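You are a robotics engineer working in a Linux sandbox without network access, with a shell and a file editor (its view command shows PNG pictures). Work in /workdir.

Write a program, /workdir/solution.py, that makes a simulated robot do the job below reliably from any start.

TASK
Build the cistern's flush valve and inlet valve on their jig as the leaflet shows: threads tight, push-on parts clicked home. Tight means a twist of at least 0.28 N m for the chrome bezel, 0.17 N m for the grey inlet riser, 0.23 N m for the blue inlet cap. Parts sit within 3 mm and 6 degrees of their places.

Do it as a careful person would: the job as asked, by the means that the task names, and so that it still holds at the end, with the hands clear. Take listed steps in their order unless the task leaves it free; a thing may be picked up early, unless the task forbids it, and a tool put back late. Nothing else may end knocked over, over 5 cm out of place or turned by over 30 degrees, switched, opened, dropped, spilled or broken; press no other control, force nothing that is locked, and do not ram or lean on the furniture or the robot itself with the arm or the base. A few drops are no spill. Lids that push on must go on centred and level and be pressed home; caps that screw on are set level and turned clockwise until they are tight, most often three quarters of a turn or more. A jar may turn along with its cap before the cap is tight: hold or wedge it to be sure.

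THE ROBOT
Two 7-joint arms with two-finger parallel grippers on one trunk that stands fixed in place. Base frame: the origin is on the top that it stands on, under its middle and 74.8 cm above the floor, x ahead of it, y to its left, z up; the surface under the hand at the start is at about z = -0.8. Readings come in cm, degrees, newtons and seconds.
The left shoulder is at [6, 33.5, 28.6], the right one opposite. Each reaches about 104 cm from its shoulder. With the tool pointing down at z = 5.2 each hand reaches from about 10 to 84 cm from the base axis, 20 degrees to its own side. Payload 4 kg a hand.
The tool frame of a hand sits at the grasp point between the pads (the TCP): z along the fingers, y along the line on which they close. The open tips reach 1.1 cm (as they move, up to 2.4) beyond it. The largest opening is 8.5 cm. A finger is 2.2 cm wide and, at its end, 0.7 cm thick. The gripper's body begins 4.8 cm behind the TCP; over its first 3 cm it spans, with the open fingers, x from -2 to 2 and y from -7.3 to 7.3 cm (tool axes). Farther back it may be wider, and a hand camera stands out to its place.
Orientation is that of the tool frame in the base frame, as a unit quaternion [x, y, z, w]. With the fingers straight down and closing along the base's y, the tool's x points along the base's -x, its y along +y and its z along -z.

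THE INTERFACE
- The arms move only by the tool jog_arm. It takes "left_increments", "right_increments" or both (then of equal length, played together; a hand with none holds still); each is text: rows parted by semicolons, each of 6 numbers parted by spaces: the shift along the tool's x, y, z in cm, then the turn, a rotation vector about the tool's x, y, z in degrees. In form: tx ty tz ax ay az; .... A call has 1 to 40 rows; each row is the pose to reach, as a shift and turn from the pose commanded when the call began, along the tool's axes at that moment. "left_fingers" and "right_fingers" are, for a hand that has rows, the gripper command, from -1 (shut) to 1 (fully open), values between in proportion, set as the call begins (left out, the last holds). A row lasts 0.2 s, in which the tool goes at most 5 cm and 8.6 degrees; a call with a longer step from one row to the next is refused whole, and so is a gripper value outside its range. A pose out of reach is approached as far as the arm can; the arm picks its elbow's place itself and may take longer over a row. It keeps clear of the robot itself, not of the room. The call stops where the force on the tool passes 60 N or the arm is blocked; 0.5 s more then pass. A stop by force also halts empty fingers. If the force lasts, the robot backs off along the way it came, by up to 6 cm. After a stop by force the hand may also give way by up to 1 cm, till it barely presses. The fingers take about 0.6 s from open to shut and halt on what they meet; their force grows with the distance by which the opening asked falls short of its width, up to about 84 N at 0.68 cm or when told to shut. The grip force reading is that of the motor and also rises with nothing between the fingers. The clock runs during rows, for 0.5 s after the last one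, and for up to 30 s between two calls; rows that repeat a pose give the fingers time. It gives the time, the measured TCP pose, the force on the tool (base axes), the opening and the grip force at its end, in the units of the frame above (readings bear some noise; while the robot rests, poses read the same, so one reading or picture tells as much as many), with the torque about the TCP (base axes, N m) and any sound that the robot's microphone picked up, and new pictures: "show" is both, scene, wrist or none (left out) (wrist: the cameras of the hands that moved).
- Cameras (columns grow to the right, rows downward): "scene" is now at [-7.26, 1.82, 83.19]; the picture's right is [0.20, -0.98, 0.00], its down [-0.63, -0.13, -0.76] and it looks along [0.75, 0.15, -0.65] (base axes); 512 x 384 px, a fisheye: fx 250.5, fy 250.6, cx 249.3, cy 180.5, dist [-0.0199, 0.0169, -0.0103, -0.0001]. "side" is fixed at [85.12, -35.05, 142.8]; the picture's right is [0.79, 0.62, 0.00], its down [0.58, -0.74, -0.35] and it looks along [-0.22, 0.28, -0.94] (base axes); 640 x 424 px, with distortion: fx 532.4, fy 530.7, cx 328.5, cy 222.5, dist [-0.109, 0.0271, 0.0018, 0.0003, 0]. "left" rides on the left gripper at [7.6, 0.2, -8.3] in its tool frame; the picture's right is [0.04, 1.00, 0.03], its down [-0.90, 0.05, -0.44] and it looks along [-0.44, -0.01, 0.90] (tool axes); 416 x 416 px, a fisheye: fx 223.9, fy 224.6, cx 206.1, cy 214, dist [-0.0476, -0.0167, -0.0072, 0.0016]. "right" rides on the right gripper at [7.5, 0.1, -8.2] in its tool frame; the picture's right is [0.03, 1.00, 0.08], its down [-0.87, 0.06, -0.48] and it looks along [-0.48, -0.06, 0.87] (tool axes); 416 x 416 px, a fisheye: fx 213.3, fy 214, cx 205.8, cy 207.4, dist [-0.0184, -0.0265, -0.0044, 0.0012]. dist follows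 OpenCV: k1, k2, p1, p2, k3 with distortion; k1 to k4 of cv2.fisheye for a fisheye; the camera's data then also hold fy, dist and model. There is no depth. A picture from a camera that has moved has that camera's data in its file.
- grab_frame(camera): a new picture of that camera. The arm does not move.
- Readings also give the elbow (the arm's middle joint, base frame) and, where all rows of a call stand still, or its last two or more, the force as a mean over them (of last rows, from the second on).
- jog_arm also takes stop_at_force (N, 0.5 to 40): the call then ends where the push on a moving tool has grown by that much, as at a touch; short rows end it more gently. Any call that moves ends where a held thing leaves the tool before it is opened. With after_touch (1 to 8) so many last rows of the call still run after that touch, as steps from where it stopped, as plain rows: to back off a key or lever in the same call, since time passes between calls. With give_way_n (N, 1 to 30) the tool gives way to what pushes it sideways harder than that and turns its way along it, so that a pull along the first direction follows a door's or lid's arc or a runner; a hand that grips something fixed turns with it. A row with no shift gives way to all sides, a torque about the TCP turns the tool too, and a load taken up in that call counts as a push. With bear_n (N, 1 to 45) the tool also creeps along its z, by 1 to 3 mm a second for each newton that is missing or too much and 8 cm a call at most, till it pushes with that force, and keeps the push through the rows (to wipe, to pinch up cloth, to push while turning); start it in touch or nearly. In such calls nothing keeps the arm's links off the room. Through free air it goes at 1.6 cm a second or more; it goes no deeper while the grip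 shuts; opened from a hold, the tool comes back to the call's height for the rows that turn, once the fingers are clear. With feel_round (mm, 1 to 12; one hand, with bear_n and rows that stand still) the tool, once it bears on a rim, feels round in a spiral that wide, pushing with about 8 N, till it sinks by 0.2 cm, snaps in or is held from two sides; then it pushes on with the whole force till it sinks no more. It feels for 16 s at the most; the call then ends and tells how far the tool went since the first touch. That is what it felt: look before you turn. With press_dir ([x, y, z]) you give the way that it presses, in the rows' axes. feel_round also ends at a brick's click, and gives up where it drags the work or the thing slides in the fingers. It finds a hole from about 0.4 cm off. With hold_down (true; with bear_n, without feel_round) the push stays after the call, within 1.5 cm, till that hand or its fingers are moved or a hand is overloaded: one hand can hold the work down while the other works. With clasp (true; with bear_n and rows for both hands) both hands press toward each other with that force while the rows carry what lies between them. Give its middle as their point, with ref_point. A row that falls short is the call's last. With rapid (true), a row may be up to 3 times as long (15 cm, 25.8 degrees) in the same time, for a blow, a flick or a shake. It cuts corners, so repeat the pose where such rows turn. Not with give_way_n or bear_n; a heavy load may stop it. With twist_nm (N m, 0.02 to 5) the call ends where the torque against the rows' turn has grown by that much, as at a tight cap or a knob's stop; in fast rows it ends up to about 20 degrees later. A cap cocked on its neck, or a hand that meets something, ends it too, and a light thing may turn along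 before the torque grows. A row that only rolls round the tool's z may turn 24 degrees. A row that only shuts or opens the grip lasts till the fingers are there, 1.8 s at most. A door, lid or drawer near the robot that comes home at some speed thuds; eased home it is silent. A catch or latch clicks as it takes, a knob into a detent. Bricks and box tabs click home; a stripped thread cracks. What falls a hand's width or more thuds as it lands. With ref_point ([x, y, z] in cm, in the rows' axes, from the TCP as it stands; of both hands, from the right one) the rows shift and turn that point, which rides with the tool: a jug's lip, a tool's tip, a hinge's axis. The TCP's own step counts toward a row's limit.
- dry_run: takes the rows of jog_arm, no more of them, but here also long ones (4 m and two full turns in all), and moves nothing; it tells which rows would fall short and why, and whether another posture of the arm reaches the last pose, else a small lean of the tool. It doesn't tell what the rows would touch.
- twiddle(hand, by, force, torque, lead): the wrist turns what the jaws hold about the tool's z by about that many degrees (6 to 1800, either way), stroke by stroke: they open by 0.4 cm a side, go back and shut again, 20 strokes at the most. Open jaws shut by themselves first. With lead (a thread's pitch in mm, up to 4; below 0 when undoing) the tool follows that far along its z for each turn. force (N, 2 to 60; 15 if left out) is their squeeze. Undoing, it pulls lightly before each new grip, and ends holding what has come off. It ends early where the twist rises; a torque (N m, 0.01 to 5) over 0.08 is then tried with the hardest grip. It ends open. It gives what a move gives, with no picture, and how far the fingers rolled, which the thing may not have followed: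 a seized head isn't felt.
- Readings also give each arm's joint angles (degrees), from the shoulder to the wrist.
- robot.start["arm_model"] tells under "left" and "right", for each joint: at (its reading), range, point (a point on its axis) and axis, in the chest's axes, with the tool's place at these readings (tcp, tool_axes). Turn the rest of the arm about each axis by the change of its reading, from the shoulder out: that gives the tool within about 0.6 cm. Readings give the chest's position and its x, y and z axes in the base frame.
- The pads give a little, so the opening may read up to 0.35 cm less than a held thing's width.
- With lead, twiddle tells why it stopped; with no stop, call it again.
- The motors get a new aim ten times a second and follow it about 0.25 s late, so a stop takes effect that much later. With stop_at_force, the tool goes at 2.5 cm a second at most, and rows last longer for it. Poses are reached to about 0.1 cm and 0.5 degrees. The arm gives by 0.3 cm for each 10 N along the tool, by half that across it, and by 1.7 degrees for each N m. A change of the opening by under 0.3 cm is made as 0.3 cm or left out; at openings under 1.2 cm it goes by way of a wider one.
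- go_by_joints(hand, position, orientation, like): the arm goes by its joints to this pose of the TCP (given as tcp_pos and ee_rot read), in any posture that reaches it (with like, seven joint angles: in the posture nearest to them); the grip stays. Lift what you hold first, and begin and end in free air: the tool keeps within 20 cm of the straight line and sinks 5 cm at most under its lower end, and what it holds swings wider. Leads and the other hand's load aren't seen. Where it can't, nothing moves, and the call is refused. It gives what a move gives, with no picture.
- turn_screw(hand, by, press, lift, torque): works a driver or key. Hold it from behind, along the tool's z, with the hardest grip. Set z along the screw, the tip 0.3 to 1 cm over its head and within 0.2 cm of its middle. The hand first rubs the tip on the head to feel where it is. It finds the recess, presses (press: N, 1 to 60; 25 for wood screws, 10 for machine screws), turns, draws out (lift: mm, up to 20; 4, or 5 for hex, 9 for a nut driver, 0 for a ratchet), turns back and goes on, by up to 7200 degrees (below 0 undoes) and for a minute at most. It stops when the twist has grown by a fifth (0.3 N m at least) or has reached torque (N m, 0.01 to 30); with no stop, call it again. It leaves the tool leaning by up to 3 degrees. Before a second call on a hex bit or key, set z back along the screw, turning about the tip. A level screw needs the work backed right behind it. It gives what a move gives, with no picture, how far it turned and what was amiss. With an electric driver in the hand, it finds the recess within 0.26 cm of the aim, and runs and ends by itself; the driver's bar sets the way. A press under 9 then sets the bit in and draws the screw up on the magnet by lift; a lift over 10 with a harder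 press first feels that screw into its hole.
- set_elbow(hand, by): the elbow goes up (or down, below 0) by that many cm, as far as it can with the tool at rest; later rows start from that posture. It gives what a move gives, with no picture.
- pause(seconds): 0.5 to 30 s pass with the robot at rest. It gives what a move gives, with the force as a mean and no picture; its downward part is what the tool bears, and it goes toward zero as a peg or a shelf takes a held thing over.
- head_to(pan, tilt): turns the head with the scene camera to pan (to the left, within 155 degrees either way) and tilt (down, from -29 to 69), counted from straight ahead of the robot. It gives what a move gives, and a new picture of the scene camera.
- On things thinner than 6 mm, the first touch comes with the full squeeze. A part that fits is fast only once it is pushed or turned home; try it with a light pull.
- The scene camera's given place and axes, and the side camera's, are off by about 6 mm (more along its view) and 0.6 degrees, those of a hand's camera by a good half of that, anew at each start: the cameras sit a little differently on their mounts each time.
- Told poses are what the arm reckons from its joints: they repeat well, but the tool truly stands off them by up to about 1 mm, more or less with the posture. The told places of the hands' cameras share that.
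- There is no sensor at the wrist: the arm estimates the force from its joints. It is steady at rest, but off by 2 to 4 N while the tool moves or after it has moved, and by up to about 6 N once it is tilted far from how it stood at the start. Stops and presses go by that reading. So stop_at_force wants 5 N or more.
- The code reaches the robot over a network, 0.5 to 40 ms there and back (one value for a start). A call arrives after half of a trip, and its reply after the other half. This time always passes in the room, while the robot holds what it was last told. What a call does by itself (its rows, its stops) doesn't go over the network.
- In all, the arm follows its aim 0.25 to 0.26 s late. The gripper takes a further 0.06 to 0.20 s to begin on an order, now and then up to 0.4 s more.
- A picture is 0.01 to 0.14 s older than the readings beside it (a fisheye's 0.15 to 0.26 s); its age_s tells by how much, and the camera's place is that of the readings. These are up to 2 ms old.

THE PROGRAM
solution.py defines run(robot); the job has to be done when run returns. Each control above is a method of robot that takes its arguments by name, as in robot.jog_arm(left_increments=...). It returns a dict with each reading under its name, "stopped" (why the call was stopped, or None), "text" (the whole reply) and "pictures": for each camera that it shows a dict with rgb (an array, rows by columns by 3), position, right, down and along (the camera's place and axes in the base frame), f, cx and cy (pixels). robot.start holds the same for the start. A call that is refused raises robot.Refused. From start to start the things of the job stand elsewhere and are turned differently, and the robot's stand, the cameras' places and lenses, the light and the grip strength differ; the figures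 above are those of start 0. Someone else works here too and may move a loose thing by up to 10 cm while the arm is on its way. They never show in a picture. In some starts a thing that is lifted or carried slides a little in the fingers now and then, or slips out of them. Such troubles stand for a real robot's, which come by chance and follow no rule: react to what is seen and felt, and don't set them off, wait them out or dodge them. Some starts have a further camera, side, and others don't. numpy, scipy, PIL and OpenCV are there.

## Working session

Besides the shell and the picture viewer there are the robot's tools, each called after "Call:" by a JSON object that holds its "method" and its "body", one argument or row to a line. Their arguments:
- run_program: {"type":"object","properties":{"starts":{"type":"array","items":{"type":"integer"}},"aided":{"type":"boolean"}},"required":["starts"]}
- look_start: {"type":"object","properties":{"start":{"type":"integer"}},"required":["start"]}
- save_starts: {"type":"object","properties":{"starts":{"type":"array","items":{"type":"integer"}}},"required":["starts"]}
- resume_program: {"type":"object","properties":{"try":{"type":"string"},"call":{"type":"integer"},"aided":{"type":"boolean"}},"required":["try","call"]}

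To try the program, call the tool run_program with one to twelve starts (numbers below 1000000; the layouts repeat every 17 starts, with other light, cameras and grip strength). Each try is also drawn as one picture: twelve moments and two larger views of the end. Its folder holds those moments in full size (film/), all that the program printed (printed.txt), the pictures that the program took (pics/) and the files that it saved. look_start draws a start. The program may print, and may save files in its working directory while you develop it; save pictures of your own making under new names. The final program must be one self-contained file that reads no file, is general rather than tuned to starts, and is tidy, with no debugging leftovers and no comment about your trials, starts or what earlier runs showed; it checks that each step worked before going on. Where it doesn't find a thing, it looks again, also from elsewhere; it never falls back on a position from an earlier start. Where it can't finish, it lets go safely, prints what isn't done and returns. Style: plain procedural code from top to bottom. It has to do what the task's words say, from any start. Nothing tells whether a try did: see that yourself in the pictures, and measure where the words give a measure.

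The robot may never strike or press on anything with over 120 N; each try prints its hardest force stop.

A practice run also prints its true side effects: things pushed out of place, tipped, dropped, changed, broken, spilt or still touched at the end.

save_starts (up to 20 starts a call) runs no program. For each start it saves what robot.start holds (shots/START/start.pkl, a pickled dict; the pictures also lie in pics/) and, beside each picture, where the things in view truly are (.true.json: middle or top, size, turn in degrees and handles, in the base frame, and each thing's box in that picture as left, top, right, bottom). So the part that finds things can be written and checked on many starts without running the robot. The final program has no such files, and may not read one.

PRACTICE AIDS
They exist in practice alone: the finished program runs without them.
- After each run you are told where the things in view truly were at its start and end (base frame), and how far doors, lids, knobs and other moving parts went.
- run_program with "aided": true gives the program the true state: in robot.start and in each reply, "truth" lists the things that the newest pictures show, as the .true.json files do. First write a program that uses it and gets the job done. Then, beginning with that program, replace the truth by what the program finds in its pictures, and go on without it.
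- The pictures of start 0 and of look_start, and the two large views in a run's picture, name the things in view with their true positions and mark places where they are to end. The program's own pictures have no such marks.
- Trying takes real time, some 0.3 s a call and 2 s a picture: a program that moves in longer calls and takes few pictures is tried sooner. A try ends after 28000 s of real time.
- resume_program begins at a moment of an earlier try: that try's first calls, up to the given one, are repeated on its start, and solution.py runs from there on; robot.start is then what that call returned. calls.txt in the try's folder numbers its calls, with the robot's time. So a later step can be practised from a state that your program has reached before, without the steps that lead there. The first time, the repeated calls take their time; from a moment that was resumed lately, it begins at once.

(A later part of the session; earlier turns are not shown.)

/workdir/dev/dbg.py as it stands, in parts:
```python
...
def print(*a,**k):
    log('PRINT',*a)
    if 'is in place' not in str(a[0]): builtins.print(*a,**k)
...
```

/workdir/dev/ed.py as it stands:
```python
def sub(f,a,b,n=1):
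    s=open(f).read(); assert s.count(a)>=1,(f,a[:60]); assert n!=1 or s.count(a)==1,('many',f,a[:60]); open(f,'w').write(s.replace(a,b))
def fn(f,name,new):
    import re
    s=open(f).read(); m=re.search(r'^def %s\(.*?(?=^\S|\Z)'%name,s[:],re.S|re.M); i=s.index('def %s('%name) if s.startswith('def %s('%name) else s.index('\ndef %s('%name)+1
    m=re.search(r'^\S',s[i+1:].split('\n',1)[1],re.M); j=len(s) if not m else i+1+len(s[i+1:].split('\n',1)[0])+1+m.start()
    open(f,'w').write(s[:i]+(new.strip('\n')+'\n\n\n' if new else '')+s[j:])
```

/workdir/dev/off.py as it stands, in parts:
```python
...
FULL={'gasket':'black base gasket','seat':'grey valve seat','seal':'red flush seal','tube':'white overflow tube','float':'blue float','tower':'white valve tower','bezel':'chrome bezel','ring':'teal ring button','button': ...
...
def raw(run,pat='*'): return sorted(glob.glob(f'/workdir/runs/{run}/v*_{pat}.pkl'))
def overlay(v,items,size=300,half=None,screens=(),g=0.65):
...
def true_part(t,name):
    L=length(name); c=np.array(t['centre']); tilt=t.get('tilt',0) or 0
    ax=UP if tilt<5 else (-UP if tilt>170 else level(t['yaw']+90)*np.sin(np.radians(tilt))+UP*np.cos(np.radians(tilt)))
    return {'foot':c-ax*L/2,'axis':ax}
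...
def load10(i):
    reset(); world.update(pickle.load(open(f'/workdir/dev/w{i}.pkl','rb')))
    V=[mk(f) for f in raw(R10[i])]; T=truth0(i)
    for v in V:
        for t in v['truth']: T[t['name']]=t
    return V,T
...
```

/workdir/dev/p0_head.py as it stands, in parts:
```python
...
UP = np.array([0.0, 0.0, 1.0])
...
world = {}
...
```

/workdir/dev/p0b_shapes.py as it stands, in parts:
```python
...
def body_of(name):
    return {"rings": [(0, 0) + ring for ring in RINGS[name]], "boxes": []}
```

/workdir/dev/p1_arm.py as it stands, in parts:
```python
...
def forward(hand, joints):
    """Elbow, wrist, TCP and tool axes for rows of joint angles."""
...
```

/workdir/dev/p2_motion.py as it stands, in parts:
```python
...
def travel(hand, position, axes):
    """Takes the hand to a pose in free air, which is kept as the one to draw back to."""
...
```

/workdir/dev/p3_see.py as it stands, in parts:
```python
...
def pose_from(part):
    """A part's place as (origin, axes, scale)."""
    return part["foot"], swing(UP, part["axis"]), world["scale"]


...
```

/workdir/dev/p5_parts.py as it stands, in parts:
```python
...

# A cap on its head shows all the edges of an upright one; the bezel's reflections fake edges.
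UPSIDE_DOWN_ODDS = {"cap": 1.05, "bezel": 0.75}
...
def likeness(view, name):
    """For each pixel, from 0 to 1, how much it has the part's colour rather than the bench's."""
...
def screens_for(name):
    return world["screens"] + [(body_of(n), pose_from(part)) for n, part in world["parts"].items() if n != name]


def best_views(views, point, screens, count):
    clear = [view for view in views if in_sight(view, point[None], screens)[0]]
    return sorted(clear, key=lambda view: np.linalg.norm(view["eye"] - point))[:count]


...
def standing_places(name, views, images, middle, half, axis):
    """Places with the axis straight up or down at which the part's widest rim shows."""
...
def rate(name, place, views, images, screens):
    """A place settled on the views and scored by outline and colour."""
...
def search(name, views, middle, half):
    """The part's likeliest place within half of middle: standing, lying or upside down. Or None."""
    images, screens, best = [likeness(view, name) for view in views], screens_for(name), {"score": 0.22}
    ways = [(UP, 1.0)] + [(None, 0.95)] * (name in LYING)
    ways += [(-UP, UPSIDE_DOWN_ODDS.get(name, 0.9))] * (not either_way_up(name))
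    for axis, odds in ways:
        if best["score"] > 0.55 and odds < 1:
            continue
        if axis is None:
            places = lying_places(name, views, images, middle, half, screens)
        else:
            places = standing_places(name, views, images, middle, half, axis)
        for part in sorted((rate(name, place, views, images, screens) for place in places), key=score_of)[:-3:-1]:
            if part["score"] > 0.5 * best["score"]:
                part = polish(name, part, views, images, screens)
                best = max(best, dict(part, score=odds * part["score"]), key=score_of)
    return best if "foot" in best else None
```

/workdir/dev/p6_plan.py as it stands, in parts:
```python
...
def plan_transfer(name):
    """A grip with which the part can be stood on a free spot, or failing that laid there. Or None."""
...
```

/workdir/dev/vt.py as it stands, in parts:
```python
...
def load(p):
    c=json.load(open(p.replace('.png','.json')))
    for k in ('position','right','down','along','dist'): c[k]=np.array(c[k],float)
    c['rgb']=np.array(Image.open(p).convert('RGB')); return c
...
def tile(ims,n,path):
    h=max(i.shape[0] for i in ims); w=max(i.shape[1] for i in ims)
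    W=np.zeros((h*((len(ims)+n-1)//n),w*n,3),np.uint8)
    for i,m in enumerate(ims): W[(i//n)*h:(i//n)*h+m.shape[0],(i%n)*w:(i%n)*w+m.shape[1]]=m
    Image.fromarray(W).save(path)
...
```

```bash
cd /workdir/dev; export OMP_NUM_THREADS=1 OPENBLAS_NUM_THREADS=1; cat > /tmp/a.py <<'EOF'
exec(open('/workdir/dev/off.py').read())
V,T=load10(7); w=pickle.load(open('wp7.pkl','rb')); world['parts']={n:w['parts'][n] for n in ('seal','ring','float')}
print(w['parts']['cap'],T[FULL['cap']])
name='cap'; images,screens=[likeness(v,name) for v in V],screens_for(name)
tp=true_part(T[FULL['cap']],'cap'); r=rate(name,tp,V,images,screens); print('true',r)
for ax in (UP,-UP):
    for p in standing_places(name,V,images,world['jig'][0],55,ax): 
        r=rate(name,p,V,images,screens)
        if r['score']>.1: print(ax,p['foot'],r)
near=best_views(V,tp['foot'],screens,4)
tile([overlay(v,[(body_of(name),pose_from(w['parts']['cap']))],size=240) for v in near],4,'/tmp/t.png')
EOF
python3 /tmp/a.py; grep -h "blue inlet cap" -r ../shots/*/pics/*.true.json -A12 2>/dev/null | grep tilt | sort | uniq -c | head
```

```text
{'foot': array([88.22, 34.22,  2.93]), 'axis': array([ 0.,  0., -1.]), 'score': np.float64(0.5549921065577041)} {'name': 'blue inlet cap', 'centre': [88.2, 34.1, 1.3], 'size': [3.2, 3.2, 3.1], 'yaw': -154.0, 'tilt': 0, 'foot_top_z': [-0.3, 2.9]}
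true {'foot': array([88.34, 34.27, -0.28]), 'axis': array([0., 0., 1.]), 'score': np.float64(0.5529738461779102)}
[0. 0. 1.] [88.34 34.16 -0.23] {'foot': array([88.34, 34.27, -0.23]), 'axis': array([0., 0., 1.]), 'score': np.float64(0.5503175849876496)}
[-0. -0. -1.] [88.09 33.91  2.93] {'foot': array([88.25, 34.2 ,  2.93]), 'axis': array([ 0.,  0., -1.]), 'score': np.float64(0.5151689712215134)}
      1 {"time_s": 0.0, "things": [{"name": "black base gasket", "centre": [10.0, -4.0, -0.2], "corners": [[12.7, -4.0, 0.1], [9.8, -1.3, -0.6], [7.4, -3.6, 0.1], [9.8, -6.6, 0.1]], "top_z": 0.1, "box": [184, 2, 219, 24]}, {"name": "red flush seal", "centre": [17.0, -13.5, -0.2], "corners": [[18.2, -14.8, -0.6], [18.1, -12.0, -0.6], [15.8, -12.2, -0.6], [15.9, -14.9, -0.6]], "top_z": 0.1, "box": [130, 31, 158, 54]}, {"name": "white overflow tube", "centre": [12.2, 17.5, 4.4], "size": [3.3, 3.3, 10.0], "yaw": -32.0, "tilt": 0, "foot_top_z": [-0.6, 9.3], "box": [296, 15, 364, 70]}, {"name": "blue float", "centre": [24.3, -18.0, 1.1], "size": [4.0, 4.0, 3.4], "yaw": -13.0, "tilt": 0, "foot_top_z": [-0.6, 2.8], "box": [95, 65, 130, 96]}, {"name": "green centre button", "centre": [10.8, 6.1, 1.8], "size": [1.9, 1.9, 4.8], "yaw": 0.0, "tilt": 0, "foot_top_z": [-0.6, 4.2], "box": [253, 9, 276, 26]}, {"name": "black float cup", "centre": [-1.1, 17.4, 1.3], "size": [5.0, 5.0, 3.8], "yaw": 90.0, "tilt": 0, "foot_top_z": [-0.6, 3.2], "box": [300, 3, 326, 17]}, {"name": "yellow inlet filter", "centre": [34.9, -25.7, 1.0], "size": [1.9, 1.9, 3.2], "yaw": 53.0, "tilt": 0, "foot_top_z": [-0.6, 2.5], "box": [71, 134, 85, 147]}, {"name": "orange diaphragm", "centre": [39.2, -26.9, -0.2], "size": [1.9, 1.9, 0.9], "yaw": -28.0, "tilt": 0, "foot_top_z": [-0.6, 0.2], "box": [74, 155, 83, 165]}, {"name":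 "grey valve seat", "centre": [51.8, -5.9, 1.5], "size": [5.6, 5.6, 4.2], "yaw": 55.0, "tilt": 0, "foot_top_z": [-0.6, 3.6], "box": [160, 216, 190, 245]}, {"name": "white valve tower", "centre": [20.5, 1.9, 2.2], "size": [5.6, 5.6, 11.1], "yaw": 49.0, "tilt": 90, "foot_top_z": [-0.6, 4.9], "box": [200, 30, 276, 96]}, {"name": "chrome bezel", "centre": [33.2, 5.6, 0.4], "size": [5.2, 5.2, 2.1], "yaw": -72.0, "tilt": 0, "foot_top_z": [-0.6, 1.5], "box": [232, 119, 265, 152]}, {"name": "teal ring button", "centre": [42.3, -1.7, 0.1], "size": [4.3, 4.3, 1.4], "yaw": -56.0, "tilt": 0, "foot_top_z": [-0.6, 0.8], "box": [188, 168, 213, 193]}, {"name": "grey inlet riser", "centre": [60.7, -16.2, 7.6], "size": [3.1, 3.1, 12.6], "yaw": -38.0, "tilt": 0, "foot_top_z": [1.3, 13.9]}, {"name": "blue inlet cap", "centre": [31.5, -33.8, 1.0], "size": [3.3, 3.3, 3.2], "yaw": 31.0, "tilt": 0, "foot_top_z": [-0.6, 2.5], "box": [41, 116, 62, 138]}, {"name": "leaflet", "centre": [64.7, 6.3, 11.9], "size": [39.6, 18.1, 25.0], "yaw": -38.0, "tilt": 0, "foot_top_z": [-0.6, 24.4], "box": [149, 192, 359, 363]}]}
      1 {"time_s": 0.0, "things": [{"name": "black base gasket", "centre": [10.0, -4.0, -0.2], "corners": [[12.7, -4.0, 0.1], [9.8, -1.3, -0.6], [7.4, -3.6, 0.1], [9.8, -6.6, 0.1]], "top_z": 0.1, "box": [235, 305, 254, 323]}, {"name": "red flush seal", "centre": [17.0, -13.5, -0.2], "corners": [[18.2, -14.8, -0.6], [18.1, -12.0, -0.6], [15.8, -12.2, -0.6], [15.9, -14.9, -0.6]], "top_z": 0.1, "box": [258, 278, 269, 289]}, {"name": "white overflow tube", "centre": [12.2, 17.5, 4.4], "size": [3.3, 3.3, 10.0], "yaw": -32.0, "tilt": 0, "foot_top_z": [-0.6, 9.3], "box": [166, 319, 184, 333]}, {"name": "blue float", "centre": [24.3, -18.0, 1.1], "size": [4.0, 4.0, 3.4], "yaw": -13.0, "tilt": 0,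 "foot_top_z": [-0.6, 2.8], "box": [262, 252, 274, 267]}, {"name": "green centre button", "centre": [10.8, 6.1, 1.8], "size": [1.9, 1.9, 4.8], "yaw": 0.0, "tilt": 0, "foot_top_z": [-0.6, 4.2], "box": [208, 316, 216, 324]}, {"name": "black float cup", "centre": [-1.1, 17.4, 1.3], "size": [5.0, 5.0, 3.8], "yaw": 90.0, "tilt": 0, "foot_top_z": [-0.6, 3.2], "box": [179, 359, 201, 378]}, {"name": "yellow inlet filter", "centre": [34.9, -25.7, 1.0], "size": [1.9, 1.9, 3.2], "yaw": 53.0, "tilt": 0, "foot_top_z": [-0.6, 2.5]}, {"name": "orange diaphragm", "centre": [39.2, -26.9, -0.2], "size": [1.9, 1.9, 0.9], "yaw": -28.0, "tilt": 0, "foot_top_z": [-0.6, 0.2]}, {"name": "grey valve seat", "centre": [51.8, -5.9, 1.5], "size": [5.6, 5.6, 4.2], "yaw": 55.0, "tilt": 0, "foot_top_z": [-0.6, 3.6], "box": [205, 202, 219, 217]}, {"name": "white valve tower", "centre": [20.5, 1.9, 2.2], "size": [5.6, 5.6, 11.1], "yaw": 49.0, "tilt": 90, "foot_top_z": [-0.6, 4.9], "box": [196, 275, 234, 302]}, {"name": "chrome bezel", "centre": [33.2, 5.6, 0.4], "size": [5.2, 5.2, 2.1], "yaw": -72.0, "tilt": 0, "foot_top_z": [-0.6, 1.5], "box": [188, 253, 203, 269]}, {"name": "teal ring button", "centre": [42.3, -1.7, 0.1], "size": [4.3, 4.3, 1.4], "yaw": -56.0, "tilt": 0, "foot_top_z": [-0.6, 0.8], "box": [203, 229, 215, 241]}, {"name": "grey inlet riser", "centre": [60.7, -16.2, 7.6], "size": [3.1, 3.1, 12.6], "yaw": -38.0, "tilt": 0, "foot_top_z": [1.3, 13.9], "box": [224, 163, 233, 187]}, {"name": "blue inlet cap", "centre": [31.5, -33.8, 1.0], "size": [3.3, 3.3, 3.2], "yaw": 31.0, "tilt": 0, "foot_top_z": [-0.6, 2.5], "box": [294, 222, 304, 234]}, {"name": "leaflet", "centre": [64.7, 6.3, 11.9], "size": [39.6, 18.1, 25.0], "yaw": -38.0, "tilt": 0, "foot_top_z": [-0.6, 24.4], "box": [121, 120, 216, 245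]}]}
      1 {"time_s": 0.0, "things": [{"name": "black base gasket", "centre": [10.0, -4.0, -0.2], "corners": [[12.7, -4.0, 0.1], [9.8, -1.3, -0.6], [7.4, -3.6, 0.1], [9.8, -6.6, 0.1]], "top_z": 0.1, "box": [284, 275, 305, 296]}, {"name": "red flush seal", "centre": [17.0, -13.5, -0.2], "corners": [[18.2, -14.8, -0.6], [18.1, -12.0, -0.6], [15.8, -12.2, -0.6], [15.9, -14.9, -0.6]], "top_z": 0.1, "box": [306, 241, 321, 255]}, {"name": "white overflow tube", "centre": [12.2, 17.5, 4.4], "size": [3.3, 3.3, 10.0], "yaw": -32.0, "tilt": 0, "foot_top_z": [-0.6, 9.3], "box": [208, 306, 225, 319]}, {"name": "blue float", "centre": [24.3, -18.0, 1.1], "size": [4.0, 4.0, 3.4], "yaw": -13.0, "tilt": 0, "foot_top_z": [-0.6, 2.8], "box": [309, 210, 323, 226]}, {"name": "green centre button", "centre": [10.8, 6.1, 1.8], "size": [1.9, 1.9, 4.8], "yaw": 0.0, "tilt": 0, "foot_top_z": [-0.6, 4.2], "box": [254, 295, 263, 302]}, {"name": "black float cup", "centre": [-1.1, 17.4, 1.3], "size": [5.0, 5.0, 3.8], "yaw": 90.0, "tilt": 0, "foot_top_z": [-0.6, 3.2], "box": [229, 349, 250, 370]}, {"name": "yellow inlet filter", "centre": [34.9, -25.7, 1.0], "size": [1.9, 1.9, 3.2], "yaw": 53.0, "tilt": 0, "foot_top_z": [-0.6, 2.5], "box": [320, 171, 326, 178]}, {"name": "orange diaphragm", "centre": [39.2, -26.9, -0.2], "size": [1.9, 1.9, 0.9], "yaw": -28.0, "tilt": 0, "foot_top_z": [-0.6, 0.2], "box": [317, 160, 323, 166]}, {"name": "grey valve seat", "centre": [51.8, -5.9, 1.5], "size": [5.6, 5.6, 4.2], "yaw": 55.0, "tilt": 0, "foot_top_z": [-0.6, 3.6]}, {"name": "white valve tower", "centre": [20.5, 1.9, 2.2], "size": [5.6, 5.6, 11.1], "yaw": 49.0, "tilt": 90, "foot_top_z": [-0.6, 4.9], "box": [235, 245, 279, 273]}, {"name": "chrome bezel", "centre": [33.2, 5.6, 0.4], "size": [5.2, 5.2, 2.1], "yaw":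 -72.0, "tilt": 0, "foot_top_z": [-0.6, 1.5], "box": [220, 217, 238, 236]}, {"name": "teal ring button", "centre": [42.3, -1.7, 0.1], "size": [4.3, 4.3, 1.4], "yaw": -56.0, "tilt": 0, "foot_top_z": [-0.6, 0.8], "box": [232, 182, 247, 197]}, {"name": "grey inlet riser", "centre": [60.7, -16.2, 7.6], "size": [3.1, 3.1, 12.6], "yaw": -38.0, "tilt": 0, "foot_top_z": [1.3, 13.9], "box": [249, 92, 263, 121]}, {"name": "blue inlet cap", "centre": [31.5, -33.8, 1.0], "size": [3.3, 3.3, 3.2], "yaw": 31.0, "tilt": 0, "foot_top_z": [-0.6, 2.5], "box": [347, 166, 359, 180]}, {"name": "leaflet", "centre": [64.7, 6.3, 11.9], "size": [39.6, 18.1, 25.0], "yaw": -38.0, "tilt": 0, "foot_top_z": [-0.6, 24.4], "box": [138, 29, 232, 206]}]}
      1 {"time_s": 0.0, "things": [{"name": "black base gasket", "centre": [10.0, -4.0, -0.2], "corners": [[12.7, -4.0, 0.1], [9.8, -1.3, -0.6], [7.4, -3.6, 0.1], [9.8, -6.6, 0.1]], "top_z": 0.1, "box": [287, 228, 304, 245]}, {"name": "red flush seal", "centre": [17.0, -13.5, -0.2], "corners": [[18.2, -14.8, -0.6], [18.1, -12.0, -0.6], [15.8, -12.2, -0.6], [15.9, -14.9, -0.6]], "top_z": 0.1, "box": [323, 225, 334, 237]}, {"name": "white overflow tube", "centre": [12.2, 17.5, 4.4], "size": [3.3, 3.3, 10.0], "yaw": -32.0, "tilt": 0, "foot_top_z": [-0.6, 9.3], "box": [235, 190, 245, 207]}, {"name": "blue float", "centre": [24.3, -18.0, 1.1], "size": [4.0, 4.0, 3.4], "yaw": -13.0, "tilt": 0, "foot_top_z": [-0.6, 2.8], "box": [341, 210, 355, 224]}, {"name": "green centre button", "centre": [10.8, 6.1, 1.8], "size": [1.9, 1.9, 4.8], "yaw": 0.0, "tilt": 0, "foot_top_z": [-0.6, 4.2]}, {"name": "black float cup", "centre": [-1.1, 17.4, 1.3], "size": [5.0, 5.0, 3.8], "yaw": 90.0, "tilt": 0, "foot_top_z": [-0.6, 3.2], "box": [213, 227, 229, 244]}, {"name": "yellow inlet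 filter", "centre": [34.9, -25.7, 1.0], "size": [1.9, 1.9, 3.2], "yaw": 53.0, "tilt": 0, "foot_top_z": [-0.6, 2.5]}, {"name": "orange diaphragm", "centre": [39.2, -26.9, -0.2], "size": [1.9, 1.9, 0.9], "yaw": -28.0, "tilt": 0, "foot_top_z": [-0.6, 0.2]}, {"name": "grey valve seat", "centre": [51.8, -5.9, 1.5], "size": [5.6, 5.6, 4.2], "yaw": 55.0, "tilt": 0, "foot_top_z": [-0.6, 3.6], "box": [335, 134, 350, 149]}, {"name": "white valve tower", "centre": [20.5, 1.9, 2.2], "size": [5.6, 5.6, 11.1], "yaw": 49.0, "tilt": 90, "foot_top_z": [-0.6, 4.9], "box": [279, 182, 306, 218]}, {"name": "chrome bezel", "centre": [33.2, 5.6, 0.4], "size": [5.2, 5.2, 2.1], "yaw": -72.0, "tilt": 0, "foot_top_z": [-0.6, 1.5], "box": [290, 161, 304, 174]}, {"name": "teal ring button", "centre": [42.3, -1.7, 0.1], "size": [4.3, 4.3, 1.4], "yaw": -56.0, "tilt": 0, "foot_top_z": [-0.6, 0.8], "box": [317, 152, 330, 164]}, {"name": "grey inlet riser", "centre": [60.7, -16.2, 7.6], "size": [3.1, 3.1, 12.6], "yaw": -38.0, "tilt": 0, "foot_top_z": [1.3, 13.9], "box": [366, 116, 386, 140]}, {"name": "blue inlet cap", "centre": [31.5, -33.8, 1.0], "size": [3.3, 3.3, 3.2], "yaw": 31.0, "tilt": 0, "foot_top_z": [-0.6, 2.5], "box": [384, 213, 396, 223]}, {"name": "leaflet", "centre": [64.7, 6.3, 11.9], "size": [39.6, 18.1, 25.0], "yaw": -38.0, "tilt": 0, "foot_top_z": [-0.6, 24.4], "box": [270, 48, 372, 145]}]}
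      1 {"time_s": 0.0, "things": [{"name": "black base gasket", "centre": [10.0, -4.0, -0.2], "corners": [[12.7, -4.0, 0.1], [9.8, -1.3, -0.6], [7.4, -3.6, 0.1], [9.8, -6.6, 0.1]], "top_z": 0.1, "box": [289, 293, 311, 316]}, {"name": "red flush seal", "centre": [17.0, -13.5, -0.2], "corners": [[18.2, -14.8, -0.6], [18.1, -12.0, -0.6], [15.8, -12.2, -0.6], [15.9, -14.9, -0.6]], "top_z": 0.1, "box": [328, 266, 342, 282]}, {"name": "white overflow tube", "centre": [12.2, 17.5, 4.4], "size": [3.3, 3.3, 10.0], "yaw": -32.0, "tilt": 0, "foot_top_z": [-0.6, 9.3], "box": [201, 292, 221, 307]}, {"name": "blue float", "centre": [24.3, -18.0, 1.1], "size": [4.0, 4.0, 3.4], "yaw": -13.0, "tilt": 0, "foot_top_z": [-0.6, 2.8], "box": [342, 235, 358, 253]}, {"name": "green centre button", "centre": [10.8, 6.1, 1.8], "size": [1.9, 1.9, 4.8], "yaw": 0.0, "tilt": 0, "foot_top_z": [-0.6, 4.2], "box": [254, 297, 263, 307]}, {"name": "black float cup", "centre": [-1.1, 17.4, 1.3], "size": [5.0, 5.0, 3.8], "yaw": 90.0, "tilt": 0, "foot_top_z": [-0.6, 3.2], "box": [202, 345, 226, 367]}, {"name": "yellow inlet filter", "centre": [34.9, -25.7, 1.0], "size": [1.9, 1.9, 3.2], "yaw": 53.0, "tilt": 0, "foot_top_z": [-0.6, 2.5], "box": [371, 200, 378, 208]}, {"name": "orange diaphragm", "centre": [39.2, -26.9, -0.2], "size": [1.9, 1.9, 0.9], "yaw": -28.0, "tilt": 0, "foot_top_z": [-0.6, 0.2], "box": [373, 188, 380, 195]}, {"name": "grey valve seat", "centre": [51.8, -5.9, 1.5], "size": [5.6, 5.6, 4.2], "yaw": 55.0, "tilt": 0, "foot_top_z": [-0.6, 3.6], "box": [288, 142, 308, 162]}, {"name": "white valve tower", "centre": [20.5, 1.9, 2.2], "size": [5.6, 5.6, 11.1], "yaw": 49.0, "tilt": 90, "foot_top_z": [-0.6, 4.9], "box": [250, 242, 295, 281]}, {"name": "chrome bezel", "centre": [33.2, 5.6, 0.4], "size":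 [5.2, 5.2, 2.1], "yaw": -72.0, "tilt": 0, "foot_top_z": [-0.6, 1.5], "box": [250, 210, 270, 229]}, {"name": "teal ring button", "centre": [42.3, -1.7, 0.1], "size": [4.3, 4.3, 1.4], "yaw": -56.0, "tilt": 0, "foot_top_z": [-0.6, 0.8], "box": [277, 180, 293, 196]}, {"name": "grey inlet riser", "centre": [60.7, -16.2, 7.6], "size": [3.1, 3.1, 12.6], "yaw": -38.0, "tilt": 0, "foot_top_z": [1.3, 13.9], "box": [326, 96, 337, 127]}, {"name": "blue inlet cap", "centre": [31.5, -33.8, 1.0], "size": [3.3, 3.3, 3.2], "yaw": 31.0, "tilt": 0, "foot_top_z": [-0.6, 2.5]}, {"name": "leaflet", "centre": [64.7, 6.3, 11.9], "size": [39.6, 18.1, 25.0], "yaw": -38.0, "tilt": 0, "foot_top_z": [-0.6, 24.4], "box": [169, 9, 318, 188]}]}
      1 {"time_s": 0.0, "things": [{"name": "black base gasket", "centre": [10.0, -4.0, -0.2], "corners": [[12.7, -4.0, 0.1], [9.8, -1.3, -0.6], [7.4, -3.6, 0.1], [9.8, -6.6, 0.1]], "top_z": 0.1, "box": [334, 37, 362, 68]}, {"name": "red flush seal", "centre": [17.0, -13.5, -0.2], "corners": [[18.2, -14.8, -0.6], [18.1, -12.0, -0.6], [15.8, -12.2, -0.6], [15.9, -14.9, -0.6]], "top_z": 0.1, "box": [309, 55, 330, 77]}, {"name": "white overflow tube", "centre": [12.2, 17.5, 4.4], "size": [3.3, 3.3, 10.0], "yaw": -32.0, "tilt": 0, "foot_top_z": [-0.6, 9.3], "box": [386, 63, 426, 108]}, {"name": "blue float", "centre": [24.3, -18.0, 1.1], "size": [4.0, 4.0, 3.4], "yaw": -13.0, "tilt": 0, "foot_top_z": [-0.6, 2.8], "box": [292, 77, 320, 103]}, {"name": "green centre button", "centre": [10.8, 6.1, 1.8], "size": [1.9, 1.9, 4.8], "yaw": 0.0, "tilt": 0, "foot_top_z": [-0.6, 4.2], "box": [367, 55, 391, 78]}, {"name": "black float cup", "centre": [-1.1, 17.4, 1.3], "size": [5.0, 5.0, 3.8], "yaw": 90.0, "tilt": 0, "foot_top_z": [-0.6, 3.2], "box": [376, 27, 411, 67]}, {"name":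 "yellow inlet filter", "centre": [34.9, -25.7, 1.0], "size": [1.9, 1.9, 3.2], "yaw": 53.0, "tilt": 0, "foot_top_z": [-0.6, 2.5], "box": [264, 131, 277, 141]}, {"name": "orange diaphragm", "centre": [39.2, -26.9, -0.2], "size": [1.9, 1.9, 0.9], "yaw": -28.0, "tilt": 0, "foot_top_z": [-0.6, 0.2], "box": [256, 150, 265, 161]}, {"name": "grey valve seat", "centre": [51.8, -5.9, 1.5], "size": [5.6, 5.6, 4.2], "yaw": 55.0, "tilt": 0, "foot_top_z": [-0.6, 3.6], "box": [325, 205, 347, 229]}, {"name": "white valve tower", "centre": [20.5, 1.9, 2.2], "size": [5.6, 5.6, 11.1], "yaw": 49.0, "tilt": 90, "foot_top_z": [-0.6, 4.9], "box": [350, 69, 394, 126]}, {"name": "chrome bezel", "centre": [33.2, 5.6, 0.4], "size": [5.2, 5.2, 2.1], "yaw": -72.0, "tilt": 0, "foot_top_z": [-0.6, 1.5], "box": [365, 134, 384, 159]}, {"name": "teal ring button", "centre": [42.3, -1.7, 0.1], "size": [4.3, 4.3, 1.4], "yaw": -56.0, "tilt": 0, "foot_top_z": [-0.6, 0.8], "box": [343, 168, 359, 187]}, {"name": "grey inlet riser", "centre": [60.7, -16.2, 7.6], "size": [3.1, 3.1, 12.6], "yaw": -38.0, "tilt": 0, "foot_top_z": [1.3, 13.9], "box": [287, 245, 323, 288]}, {"name": "blue inlet cap", "centre": [31.5, -33.8, 1.0], "size": [3.3, 3.3, 3.2], "yaw": 31.0, "tilt": 0, "foot_top_z": [-0.6, 2.5], "box": [220, 105, 240, 123]}, {"name": "leaflet", "centre": [64.7, 6.3, 11.9], "size": [39.6, 18.1, 25.0], "yaw": -38.0, "tilt": 0, "foot_top_z": [-0.6, 24.4], "box": [275, 180, 441, 370]}]}
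      1 {"time_s": 0.0, "things": [{"name": "black base gasket", "centre": [10.0, -4.0, -0.2], "corners": [[12.7, -4.0, 0.1], [9.8, -1.3, -0.6], [7.4, -3.6, 0.1], [9.8, -6.6, 0.1]], "top_z": 0.1}, {"name": "red flush seal", "centre": [17.0, -13.5, -0.2], "corners": [[18.2, -14.8, -0.6], [18.1, -12.0, -0.6], [15.8, -12.2, -0.6], [15.9, -14.9, -0.6]], "top_z": 0.1, "box": [347, -4, 382, 26]}, {"name": "white overflow tube", "centre": [12.2, 17.5, 4.4], "size": [3.3, 3.3, 10.0], "yaw": -32.0, "tilt": 0, "foot_top_z": [-0.6, 9.3]}, {"name": "blue float", "centre": [24.3, -18.0, 1.1], "size": [4.0, 4.0, 3.4], "yaw": -13.0, "tilt": 0, "foot_top_z": [-0.6, 2.8], "box": [333, 9, 384, 54]}, {"name": "green centre button", "centre": [10.8, 6.1, 1.8], "size": [1.9, 1.9, 4.8], "yaw": 0.0, "tilt": 0, "foot_top_z": [-0.6, 4.2]}, {"name": "black float cup", "centre": [-1.1, 17.4, 1.3], "size": [5.0, 5.0, 3.8], "yaw": 90.0, "tilt": 0, "foot_top_z": [-0.6, 3.2]}, {"name": "yellow inlet filter", "centre": [34.9, -25.7, 1.0], "size": [1.9, 1.9, 3.2], "yaw": 53.0, "tilt": 0, "foot_top_z": [-0.6, 2.5], "box": [318, 69, 339, 86]}, {"name": "orange diaphragm", "centre": [39.2, -26.9, -0.2], "size": [1.9, 1.9, 0.9], "yaw": -28.0, "tilt": 0, "foot_top_z": [-0.6, 0.2], "box": [312, 97, 328, 112]}, {"name": "grey valve seat", "centre": [51.8, -5.9, 1.5], "size": [5.6, 5.6, 4.2], "yaw": 55.0, "tilt": 0, "foot_top_z": [-0.6, 3.6], "box": [397, 170, 423, 202]}, {"name": "white valve tower", "centre": [20.5, 1.9, 2.2], "size": [5.6, 5.6, 11.1], "yaw": 49.0, "tilt": 90, "foot_top_z": [-0.6, 4.9], "box": [396, 23, 427, 69]}, {"name": "chrome bezel", "centre": [33.2, 5.6, 0.4], "size": [5.2, 5.2, 2.1], "yaw": -72.0, "tilt": 0, "foot_top_z": [-0.6, 1.5], "box": [421, 82, 447, 122]}, {"name": "teal ring button",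 "centre": [42.3, -1.7, 0.1], "size": [4.3, 4.3, 1.4], "yaw": -56.0, "tilt": 0, "foot_top_z": [-0.6, 0.8], "box": [410, 123, 430, 153]}, {"name": "grey inlet riser", "centre": [60.7, -16.2, 7.6], "size": [3.1, 3.1, 12.6], "yaw": -38.0, "tilt": 0, "foot_top_z": [1.3, 13.9], "box": [358, 225, 411, 286]}, {"name": "blue inlet cap", "centre": [31.5, -33.8, 1.0], "size": [3.3, 3.3, 3.2], "yaw": 31.0, "tilt": 0, "foot_top_z": [-0.6, 2.5], "box": [259, 37, 291, 66]}, {"name": "leaflet", "centre": [64.7, 6.3, 11.9], "size": [39.6, 18.1, 25.0], "yaw": -38.0, "tilt": 0, "foot_top_z": [-0.6, 24.4], "box": [329, 122, 454, 388]}]}
      1 {"time_s": 0.0, "things": [{"name": "black base gasket", "centre": [10.0, -4.0, -0.2], "corners": [[12.7, -4.0, 0.1], [9.8, -1.3, -0.6], [7.4, -3.6, 0.1], [9.8, -6.6, 0.1]], "top_z": 0.1}, {"name": "red flush seal", "centre": [17.0, -13.5, -0.2], "corners": [[18.2, -14.8, -0.6], [18.1, -12.0, -0.6], [15.8, -12.2, -0.6], [15.9, -14.9, -0.6]], "top_z": 0.1}, {"name": "white overflow tube", "centre": [12.2, 17.5, 4.4], "size": [3.3, 3.3, 10.0], "yaw": -32.0, "tilt": 0, "foot_top_z": [-0.6, 9.3]}, {"name": "blue float", "centre": [24.3, -18.0, 1.1], "size": [4.0, 4.0, 3.4], "yaw": -13.0, "tilt": 0, "foot_top_z": [-0.6, 2.8], "box": [66, -13, 113, 22]}, {"name": "green centre button", "centre": [10.8, 6.1, 1.8], "size": [1.9, 1.9, 4.8], "yaw": 0.0, "tilt": 0, "foot_top_z": [-0.6, 4.2]}, {"name": "black float cup", "centre": [-1.1, 17.4, 1.3], "size": [5.0, 5.0, 3.8], "yaw": 90.0, "tilt": 0, "foot_top_z": [-0.6, 3.2]}, {"name": "yellow inlet filter", "centre": [34.9, -25.7, 1.0], "size": [1.9, 1.9, 3.2], "yaw": 53.0, "tilt": 0, "foot_top_z": [-0.6, 2.5], "box": [43, 43, 64, 62]}, {"name": "orange diaphragm", "centre": [39.2, -26.9, -0.2], "size": [1.9, 1.9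, 0.9], "yaw": -28.0, "tilt": 0, "foot_top_z": [-0.6, 0.2], "box": [44, 65, 57, 79]}, {"name": "grey valve seat", "centre": [51.8, -5.9, 1.5], "size": [5.6, 5.6, 4.2], "yaw": 55.0, "tilt": 0, "foot_top_z": [-0.6, 3.6], "box": [116, 107, 150, 141]}, {"name": "white valve tower", "centre": [20.5, 1.9, 2.2], "size": [5.6, 5.6, 11.1], "yaw": 49.0, "tilt": 90, "foot_top_z": [-0.6, 4.9], "box": [164, -26, 231, -3]}, {"name": "chrome bezel", "centre": [33.2, 5.6, 0.4], "size": [5.2, 5.2, 2.1], "yaw": -72.0, "tilt": 0, "foot_top_z": [-0.6, 1.5], "box": [192, 12, 226, 38]}, {"name": "teal ring button", "centre": [42.3, -1.7, 0.1], "size": [4.3, 4.3, 1.4], "yaw": -56.0, "tilt": 0, "foot_top_z": [-0.6, 0.8], "box": [148, 57, 177, 84]}, {"name": "grey inlet riser", "centre": [60.7, -16.2, 7.6], "size": [3.1, 3.1, 12.6], "yaw": -38.0, "tilt": 0, "foot_top_z": [1.3, 13.9], "box": [51, 162, 94, 202]}, {"name": "blue inlet cap", "centre": [31.5, -33.8, 1.0], "size": [3.3, 3.3, 3.2], "yaw": 31.0, "tilt": 0, "foot_top_z": [-0.6, 2.5], "box": [15, 32, 49, 69]}, {"name": "leaflet", "centre": [64.7, 6.3, 11.9], "size": [39.6, 18.1, 25.0], "yaw": -38.0, "tilt": 0, "foot_top_z": [-0.6, 24.4], "box": [124, 88, 358, 334]}]}
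      1 {"time_s": 0.0, "things": [{"name": "black base gasket", "centre": [17.8, -11.6, 0.1], "corners": [[18.4, -14.3, 0.4], [20.4, -10.7, 0.4], [16.7, -9.1, 0.4], [15.3, -12.9, -0.3]], "top_z": 0.4, "box": [263, 4, 301, 34]}, {"name": "red flush seal", "centre": [45.9, -4.0, 0.1], "corners": [[45.1, -5.7, -0.3], [47.4, -5.1, -0.3], [46.6, -2.4, -0.3], [44.3, -3.0, -0.3]], "top_z": 0.4, "box": [306, 136, 325, 156]}, {"name": "white overflow tube", "centre": [25.3, -14.4, 4.8], "size": [3.4, 3.4, 10.3], "yaw": -117.0, "tilt": 0, "foot_top_z": [-0.3, 10.0], "box": [260, 23, 306, 58]}, {"name": "blue float", "centre": [58.7, 18.3, 1.5], "size": [4.2, 4.2, 3.6], "yaw": 134.0, "tilt": 0, "foot_top_z": [-0.3, 3.2], "box": [370, 191, 380, 210]}, {"name": "green centre button", "centre": [30.0, -9.8, 2.9], "size": [2.0, 2.0, 4.9], "yaw": 168.0, "tilt": 0, "foot_top_z": [0.5, 5.4], "box": [292, 60, 313, 76]}, {"name": "black float cup", "centre": [23.6, 31.7, 1.7], "size": [5.1, 5.1, 4.0], "yaw": -77.0, "tilt": 0, "foot_top_z": [-0.3, 3.6], "box": [391, 72, 416, 108]}, {"name": "yellow inlet filter", "centre": [53.5, -32.0, 1.3], "size": [2.0, 2.0, 3.3], "yaw": -53.0, "tilt": 0, "foot_top_z": [-0.3, 2.9], "box": [179, 179, 190, 190]}, {"name": "orange diaphragm", "centre": [23.0, -16.4, 0.1], "size": [2.0, 2.0, 0.9], "yaw": 75.0, "tilt": 0, "foot_top_z": [-0.3, 0.6], "box": [255, 29, 269, 40]}, {"name": "grey valve seat", "centre": [20.0, -1.5, 1.9], "size": [5.7, 5.7, 4.4], "yaw": -162.0, "tilt": 0, "foot_top_z": [-0.3, 4.0], "box": [307, 17, 349, 55]}, {"name": "white valve tower", "centre": [43.0, 37.1, 2.6], "size": [5.7, 5.7, 11.5], "yaw": -46.0, "tilt": 90, "foot_top_z": [-0.3, 5.4], "box": [396, 129, 428, 178]}, {"name": "chrome bezel", "centre": [25.2, 4.9, 0.8], "size":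 [5.3, 5.3, 2.2], "yaw": -18.0, "tilt": 0, "foot_top_z": [-0.3, 1.9], "box": [333, 47, 366, 83]}, {"name": "teal ring button", "centre": [13.2, 8.8, 0.4], "size": [4.5, 4.5, 1.5], "yaw": 30.0, "tilt": 0, "foot_top_z": [-0.3, 1.2], "box": [336, 15, 368, 46]}, {"name": "grey inlet riser", "centre": [44.3, -29.3, 8.2], "size": [3.2, 3.2, 13.1], "yaw": -90.0, "tilt": 0, "foot_top_z": [1.7, 14.7], "box": [188, 130, 209, 162]}, {"name": "blue inlet cap", "centre": [47.1, -45.8, 1.3], "size": [3.4, 3.4, 3.3], "yaw": 73.0, "tilt": 0, "foot_top_z": [-0.3, 2.9], "box": [103, 147, 124, 167]}, {"name": "leaflet", "centre": [59.7, -7.6, 12.2], "size": [39.5, 18.1, 25.0], "yaw": -95.0, "tilt": 0, "foot_top_z": [-0.3, 24.6], "box": [204, 159, 402, 321]}]}
      1 {"time_s": 0.0, "things": [{"name": "black base gasket", "centre": [17.8, -11.6, 0.1], "corners": [[18.4, -14.3, 0.4], [20.4, -10.7, 0.4], [16.7, -9.1, 0.4], [15.3, -12.9, -0.3]], "top_z": 0.4, "box": [275, 30, 311, 61]}, {"name": "red flush seal", "centre": [45.9, -4.0, 0.1], "corners": [[45.1, -5.7, -0.3], [47.4, -5.1, -0.3], [46.6, -2.4, -0.3], [44.3, -3.0, -0.3]], "top_z": 0.4, "box": [321, 157, 338, 178]}, {"name": "white overflow tube", "centre": [25.3, -14.4, 4.8], "size": [3.4, 3.4, 10.3], "yaw": -117.0, "tilt": 0, "foot_top_z": [-0.3, 10.0], "box": [272, 43, 322, 86]}, {"name": "blue float", "centre": [58.7, 18.3, 1.5], "size": [4.2, 4.2, 3.6], "yaw": 134.0, "tilt": 0, "foot_top_z": [-0.3, 3.2], "box": [381, 209, 390, 223]}, {"name": "green centre button", "centre": [30.0, -9.8, 2.9], "size": [2.0, 2.0, 4.9], "yaw": 168.0, "tilt": 0, "foot_top_z": [0.5, 5.4], "box": [304, 82, 326, 101]}, {"name": "black float cup", "centre": [23.6, 31.7, 1.7], "size": [5.1, 5.1, 4.0], "yaw": -77.0, "tilt": 0, "foot_top_z": [-0.3, 3.6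]}, {"name": "yellow inlet filter", "centre": [53.5, -32.0, 1.3], "size": [2.0, 2.0, 3.3], "yaw": -53.0, "tilt": 0, "foot_top_z": [-0.3, 2.9], "box": [205, 200, 215, 212]}, {"name": "orange diaphragm", "centre": [23.0, -16.4, 0.1], "size": [2.0, 2.0, 0.9], "yaw": 75.0, "tilt": 0, "foot_top_z": [-0.3, 0.6], "box": [269, 56, 283, 67]}, {"name": "grey valve seat", "centre": [20.0, -1.5, 1.9], "size": [5.7, 5.7, 4.4], "yaw": -162.0, "tilt": 0, "foot_top_z": [-0.3, 4.0], "box": [314, 39, 358, 80]}, {"name": "white valve tower", "centre": [43.0, 37.1, 2.6], "size": [5.7, 5.7, 11.5], "yaw": -46.0, "tilt": 90, "foot_top_z": [-0.3, 5.4], "box": [405, 157, 420, 189]}, {"name": "chrome bezel", "centre": [25.2, 4.9, 0.8], "size": [5.3, 5.3, 2.2], "yaw": -18.0, "tilt": 0, "foot_top_z": [-0.3, 1.9], "box": [340, 68, 372, 105]}, {"name": "teal ring button", "centre": [13.2, 8.8, 0.4], "size": [4.5, 4.5, 1.5], "yaw": 30.0, "tilt": 0, "foot_top_z": [-0.3, 1.2], "box": [342, 35, 373, 67]}, {"name": "grey inlet riser", "centre": [44.3, -29.3, 8.2], "size": [3.2, 3.2, 13.1], "yaw": -90.0, "tilt": 0, "foot_top_z": [1.7, 14.7], "box": [213, 152, 237, 177]}, {"name": "blue inlet cap", "centre": [47.1, -45.8, 1.3], "size": [3.4, 3.4, 3.3], "yaw": 73.0, "tilt": 0, "foot_top_z": [-0.3, 2.9], "box": [129, 170, 151, 190]}, {"name": "leaflet", "centre": [59.7, -7.6, 12.2], "size": [39.5, 18.1, 25.0], "yaw": -95.0, "tilt": 0, "foot_top_z": [-0.3, 24.6], "box": [224, 182, 421, 348]}]}
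```

View /tmp/t.png

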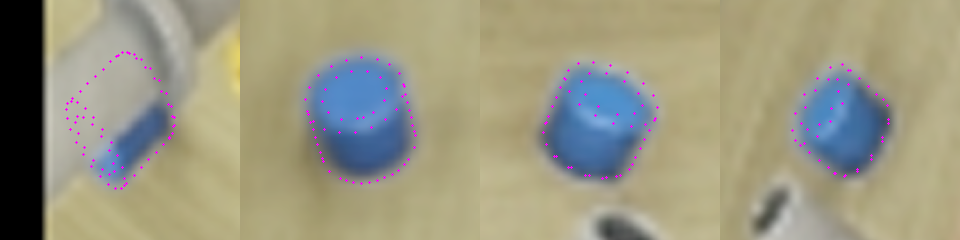

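```bash
cd /workdir/dev; export OMP_NUM_THREADS=1 OPENBLAS_NUM_THREADS=1; python3 - <<'EOF'
from ed import *
sub('p5_parts.py','UPSIDE_DOWN_ODDS.get(name, 0.9))]','UPSIDE_DOWN_ODDS.get(name, 0.9) - 0.12 * (half > 20))]')
sub('p5_parts.py',"# A cap on its head shows all the edges of an upright one; the bezel's reflections fake edges.","# From close by, a cap on its head shows all the edges of an upright one; the bezel's reflections fake edges.")
EOF
cat > t_r2.py <<'EOF'
exec(open('/workdir/dev/off.py').read())
def go_joints(hand,b): print('  ->',forward(hand,b)[2][0],b.round()); world['now'][hand+'_joint angles']=b
c=pickle.load(open(raw('030_start0','done-ring')[0],'rb')); world.update(c['world']); world['now']=dict(c['read']); world['now']['right_width']=3.76
for k in range(3):
    t=time.time(); g=plan_transfer('button'); hand=g['hand']; print(hand,g['position'],g['axes'][:,2],g['tilt'],g['score']-6,'%.1fs'%(time.time()-t)); t=time.time()
    try: travel(hand,g['position']+g['rise']*UP,g['axes'])
    except Trouble as e: print(e)
    print('%.1fs'%(time.time()-t)); world['shunned'].append(world['posture']); world['now']=dict(c['read'])
EOF
python3 t_r2.py; cat t_route.py | head -30
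```

```text
left [64.72 13.78  2.05] [ 0.08 -0.24 -0.97] 90 2.660213123505791 1.9s
  -> [ 42.39 -23.15  66.06] [ 15.   0.  -0.  45.  -0. 105.  -0.]
  -> [64.72 13.78  6.93] [ 12.  50.   0.  77. -18.  47. -19.]
0.1s
left [64.42 13.12  1.96] [ 0.24  0.08 -0.97] 90 2.199942103820039 1.9s
  -> [ 42.39 -23.15  66.06] [ 15.   0.  -0.  45.  -0. 105.  -0.]
  -> [64.42 13.12  6.84] [ 24.  48.   0.  81.  16.  41. -54.]
0.0s
left [65.07 12.78  2.05] [-0.08  0.24 -0.97] 90 2.199881195851704 1.9s
  -> [ 42.39 -23.15  66.06] [ 15.   0.  -0.  45.  -0. 105.  -0.]
  -> [65.07 12.78  6.93] [ 24.  64.   0.  44.  11.  82. -46.]
0.1s
exec(open('/workdir/dev/off.py').read())
for run in sys.argv[1:]:
    c=pickle.load(open(raw(run)[-1],'rb')); world.update(c['world']); world['now']=c['read']
    h=list(world['held'])[0]; L=world['held'][h]
    d=plan_setting_down(h,L,0,free_spots(L['name'])); goal=inverse(h,d['position']+7*UP,d['axes'])
    print(run,h,d['position'],d['axes'][:,2],'start',joints_of(h),'goal',goal,'mate',joints_of(other(h)),parked(other(h)))
    start=joints_of(h); solids=obstacles(h,mate_joints=joints_of(other(h)))
    wanted = np.minimum(2.5, arm_gaps(h, [start, goal], solids) - 0.25)
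    for height in (-10, 12, 18, 24, 30, 36, 42, 50):
        way = [start, raised(h, start, height), raised(h, goal, height), goal]
        if any(s is None for s in way): print(height,[s is None for s in way]); continue
        o=[]
        for a,b in zip(way,way[1:]):
            room=arm_gaps(h,np.linspace(a, b, int(np.abs(b - a).max() / 2.0) + 2),solids); k=np.argmax(wanted-room); o.append('%d:%.1f'%(k,room[k]))
        print(height,way[1].round(),way[2].round(),o)
    print(len(solids),len(world['fixtures']),list(world['parts']))
```

```bash
cd /workdir/dev; export OMP_NUM_THREADS=1 OPENBLAS_NUM_THREADS=1; python3 st.py 030_start7 | cut -c1-90; python3 st.py 030_start14 030_start5 | awk '/==/{p=1} /DONE bezel/{p=0} p' | cut -c1-80; cat tt.py | head -12
```

```text
== 030_start7
  other bear_down<pr 303 [-4.6, 6.7, 26.7] HEARD snap
  other bear_down<pr 561 [-0.8, -1.1, 23.9] HEARD snap
DONE tower ['snap'] t565
 t607 l g19 dz-0.46 push4 side4 tw0.13 
 t632 l g15 dz-0.38 push4 side4 tw0.09  2:pop 6:snap
 t658 l g20 dz-0.36 push8 side7 tw0.07  4:pop 6:snap
 t683 l g20 dz-0.41 push8 side3 tw-0.02 
 t709 l g13 dz-0.13 push6 side4 tw0.01  2:pop 6:snap
 t735 l g20 dz-0.07 push8 side3 tw0.03  2:pop
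PRINT At the bezel: it is not tight yet.
 t794 l g18 dz-0.40 push5 side3 tw0.09 
PRINT At the bezel: it is not tight yet.
 t862 l g22 dz-0.09 push8 side3 tw0.00 
PRINT At the bezel: it is not tight yet.
 t920 l g19 dz-0.38 push4 side3 tw-0.01 
PRINT At the bezel: it is not tight yet.
 t979 l g20 dz-0.52 push2 side2 tw-0.01 
PRINT At the bezel: it is not tight yet.
 t1038 l g20 dz-0.06 push7 side2 tw-0.05 
PRINT At the bezel: it is not tight yet.
 t1097 l g20 dz-0.52 push5 side2 tw0.00 
PRINT At the bezel: it is not tight yet.
 t1156 l g21 dz-0.38 push5 side3 tw0.06 
PRINT At the bezel: it is not tight yet.
== 030_start14
  other bear_down<pr 303 [-1.6, 4.1, 35.1] HEARD snap
  other bear_down<pr 893 [-1.4, 1.8, 25.3] HEARD snap
DONE tower ['snap'] t897
 t943 r g20 dz-0.11 push9 side2 tw0.00  0:pop 6:snap
 t969 r g12 dz-0.13 push6 side2 tw0.02 
 t995 r g15 dz-0.09 push8 side2 tw0.00 
 t1021 r g20 dz-0.06 push11 side3 tw0.04 
 t1046 r g12 dz-0.19 push6 side3 tw0.08 
 t1072 r g15 dz-0.09 push10 side4 tw0.02 
 t1098 r g14 dz-0.10 push11 side4 tw0.02 
 t1124 r g20 dz-0.32 push7 side4 tw0.65 
== 030_start5
  other bear_down<pr 323 [1.5, -5.9, 9.6] HEARD snap
  other bear_down<pr 604 [0.7, -4.2, 13.2] HEARD snap
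DONE tower ['snap'] t607
 t647 r g25 dz-0.12 push8 side4 tw0.01  2:pop 6:snap
 t672 r g15 dz-0.13 push9 side4 tw0.02 
 t698 r g16 dz-0.08 push9 side3 tw0.04 
 t723 r g12 dz-0.12 push6 side5 tw0.02 
 t748 r g14 dz-0.40 push6 side3 tw-0.04 
 t773 r g16 dz-0.08 push9 side4 tw0.20 
 t799 r g20 dz-0.18 push7 side1 tw0.72 
import sys,glob,pickle
run=sys.argv[1]; names=sys.argv[2].split(','); a=int(sys.argv[3]) if len(sys.argv)>3 else 0; b=int(sys.argv[4]) if len(sys.argv)>4 else 999
for f in sorted(glob.glob(f'/workdir/runs/{run}/v*.pkl'))[a:b]:
    c=pickle.load(open(f,'rb')); o=[]
    for t in c['truth'] or []:
        if any(n in t['name'] for n in names): o.append('%s %s t%s y%s'%(t['name'].split()[-1],t['centre'],t.get('tilt'),t.get('yaw')))
    print(f.split('/')[-1][:-4],'t%.0f'%c['read']['clock'],' | '.join(o))
```

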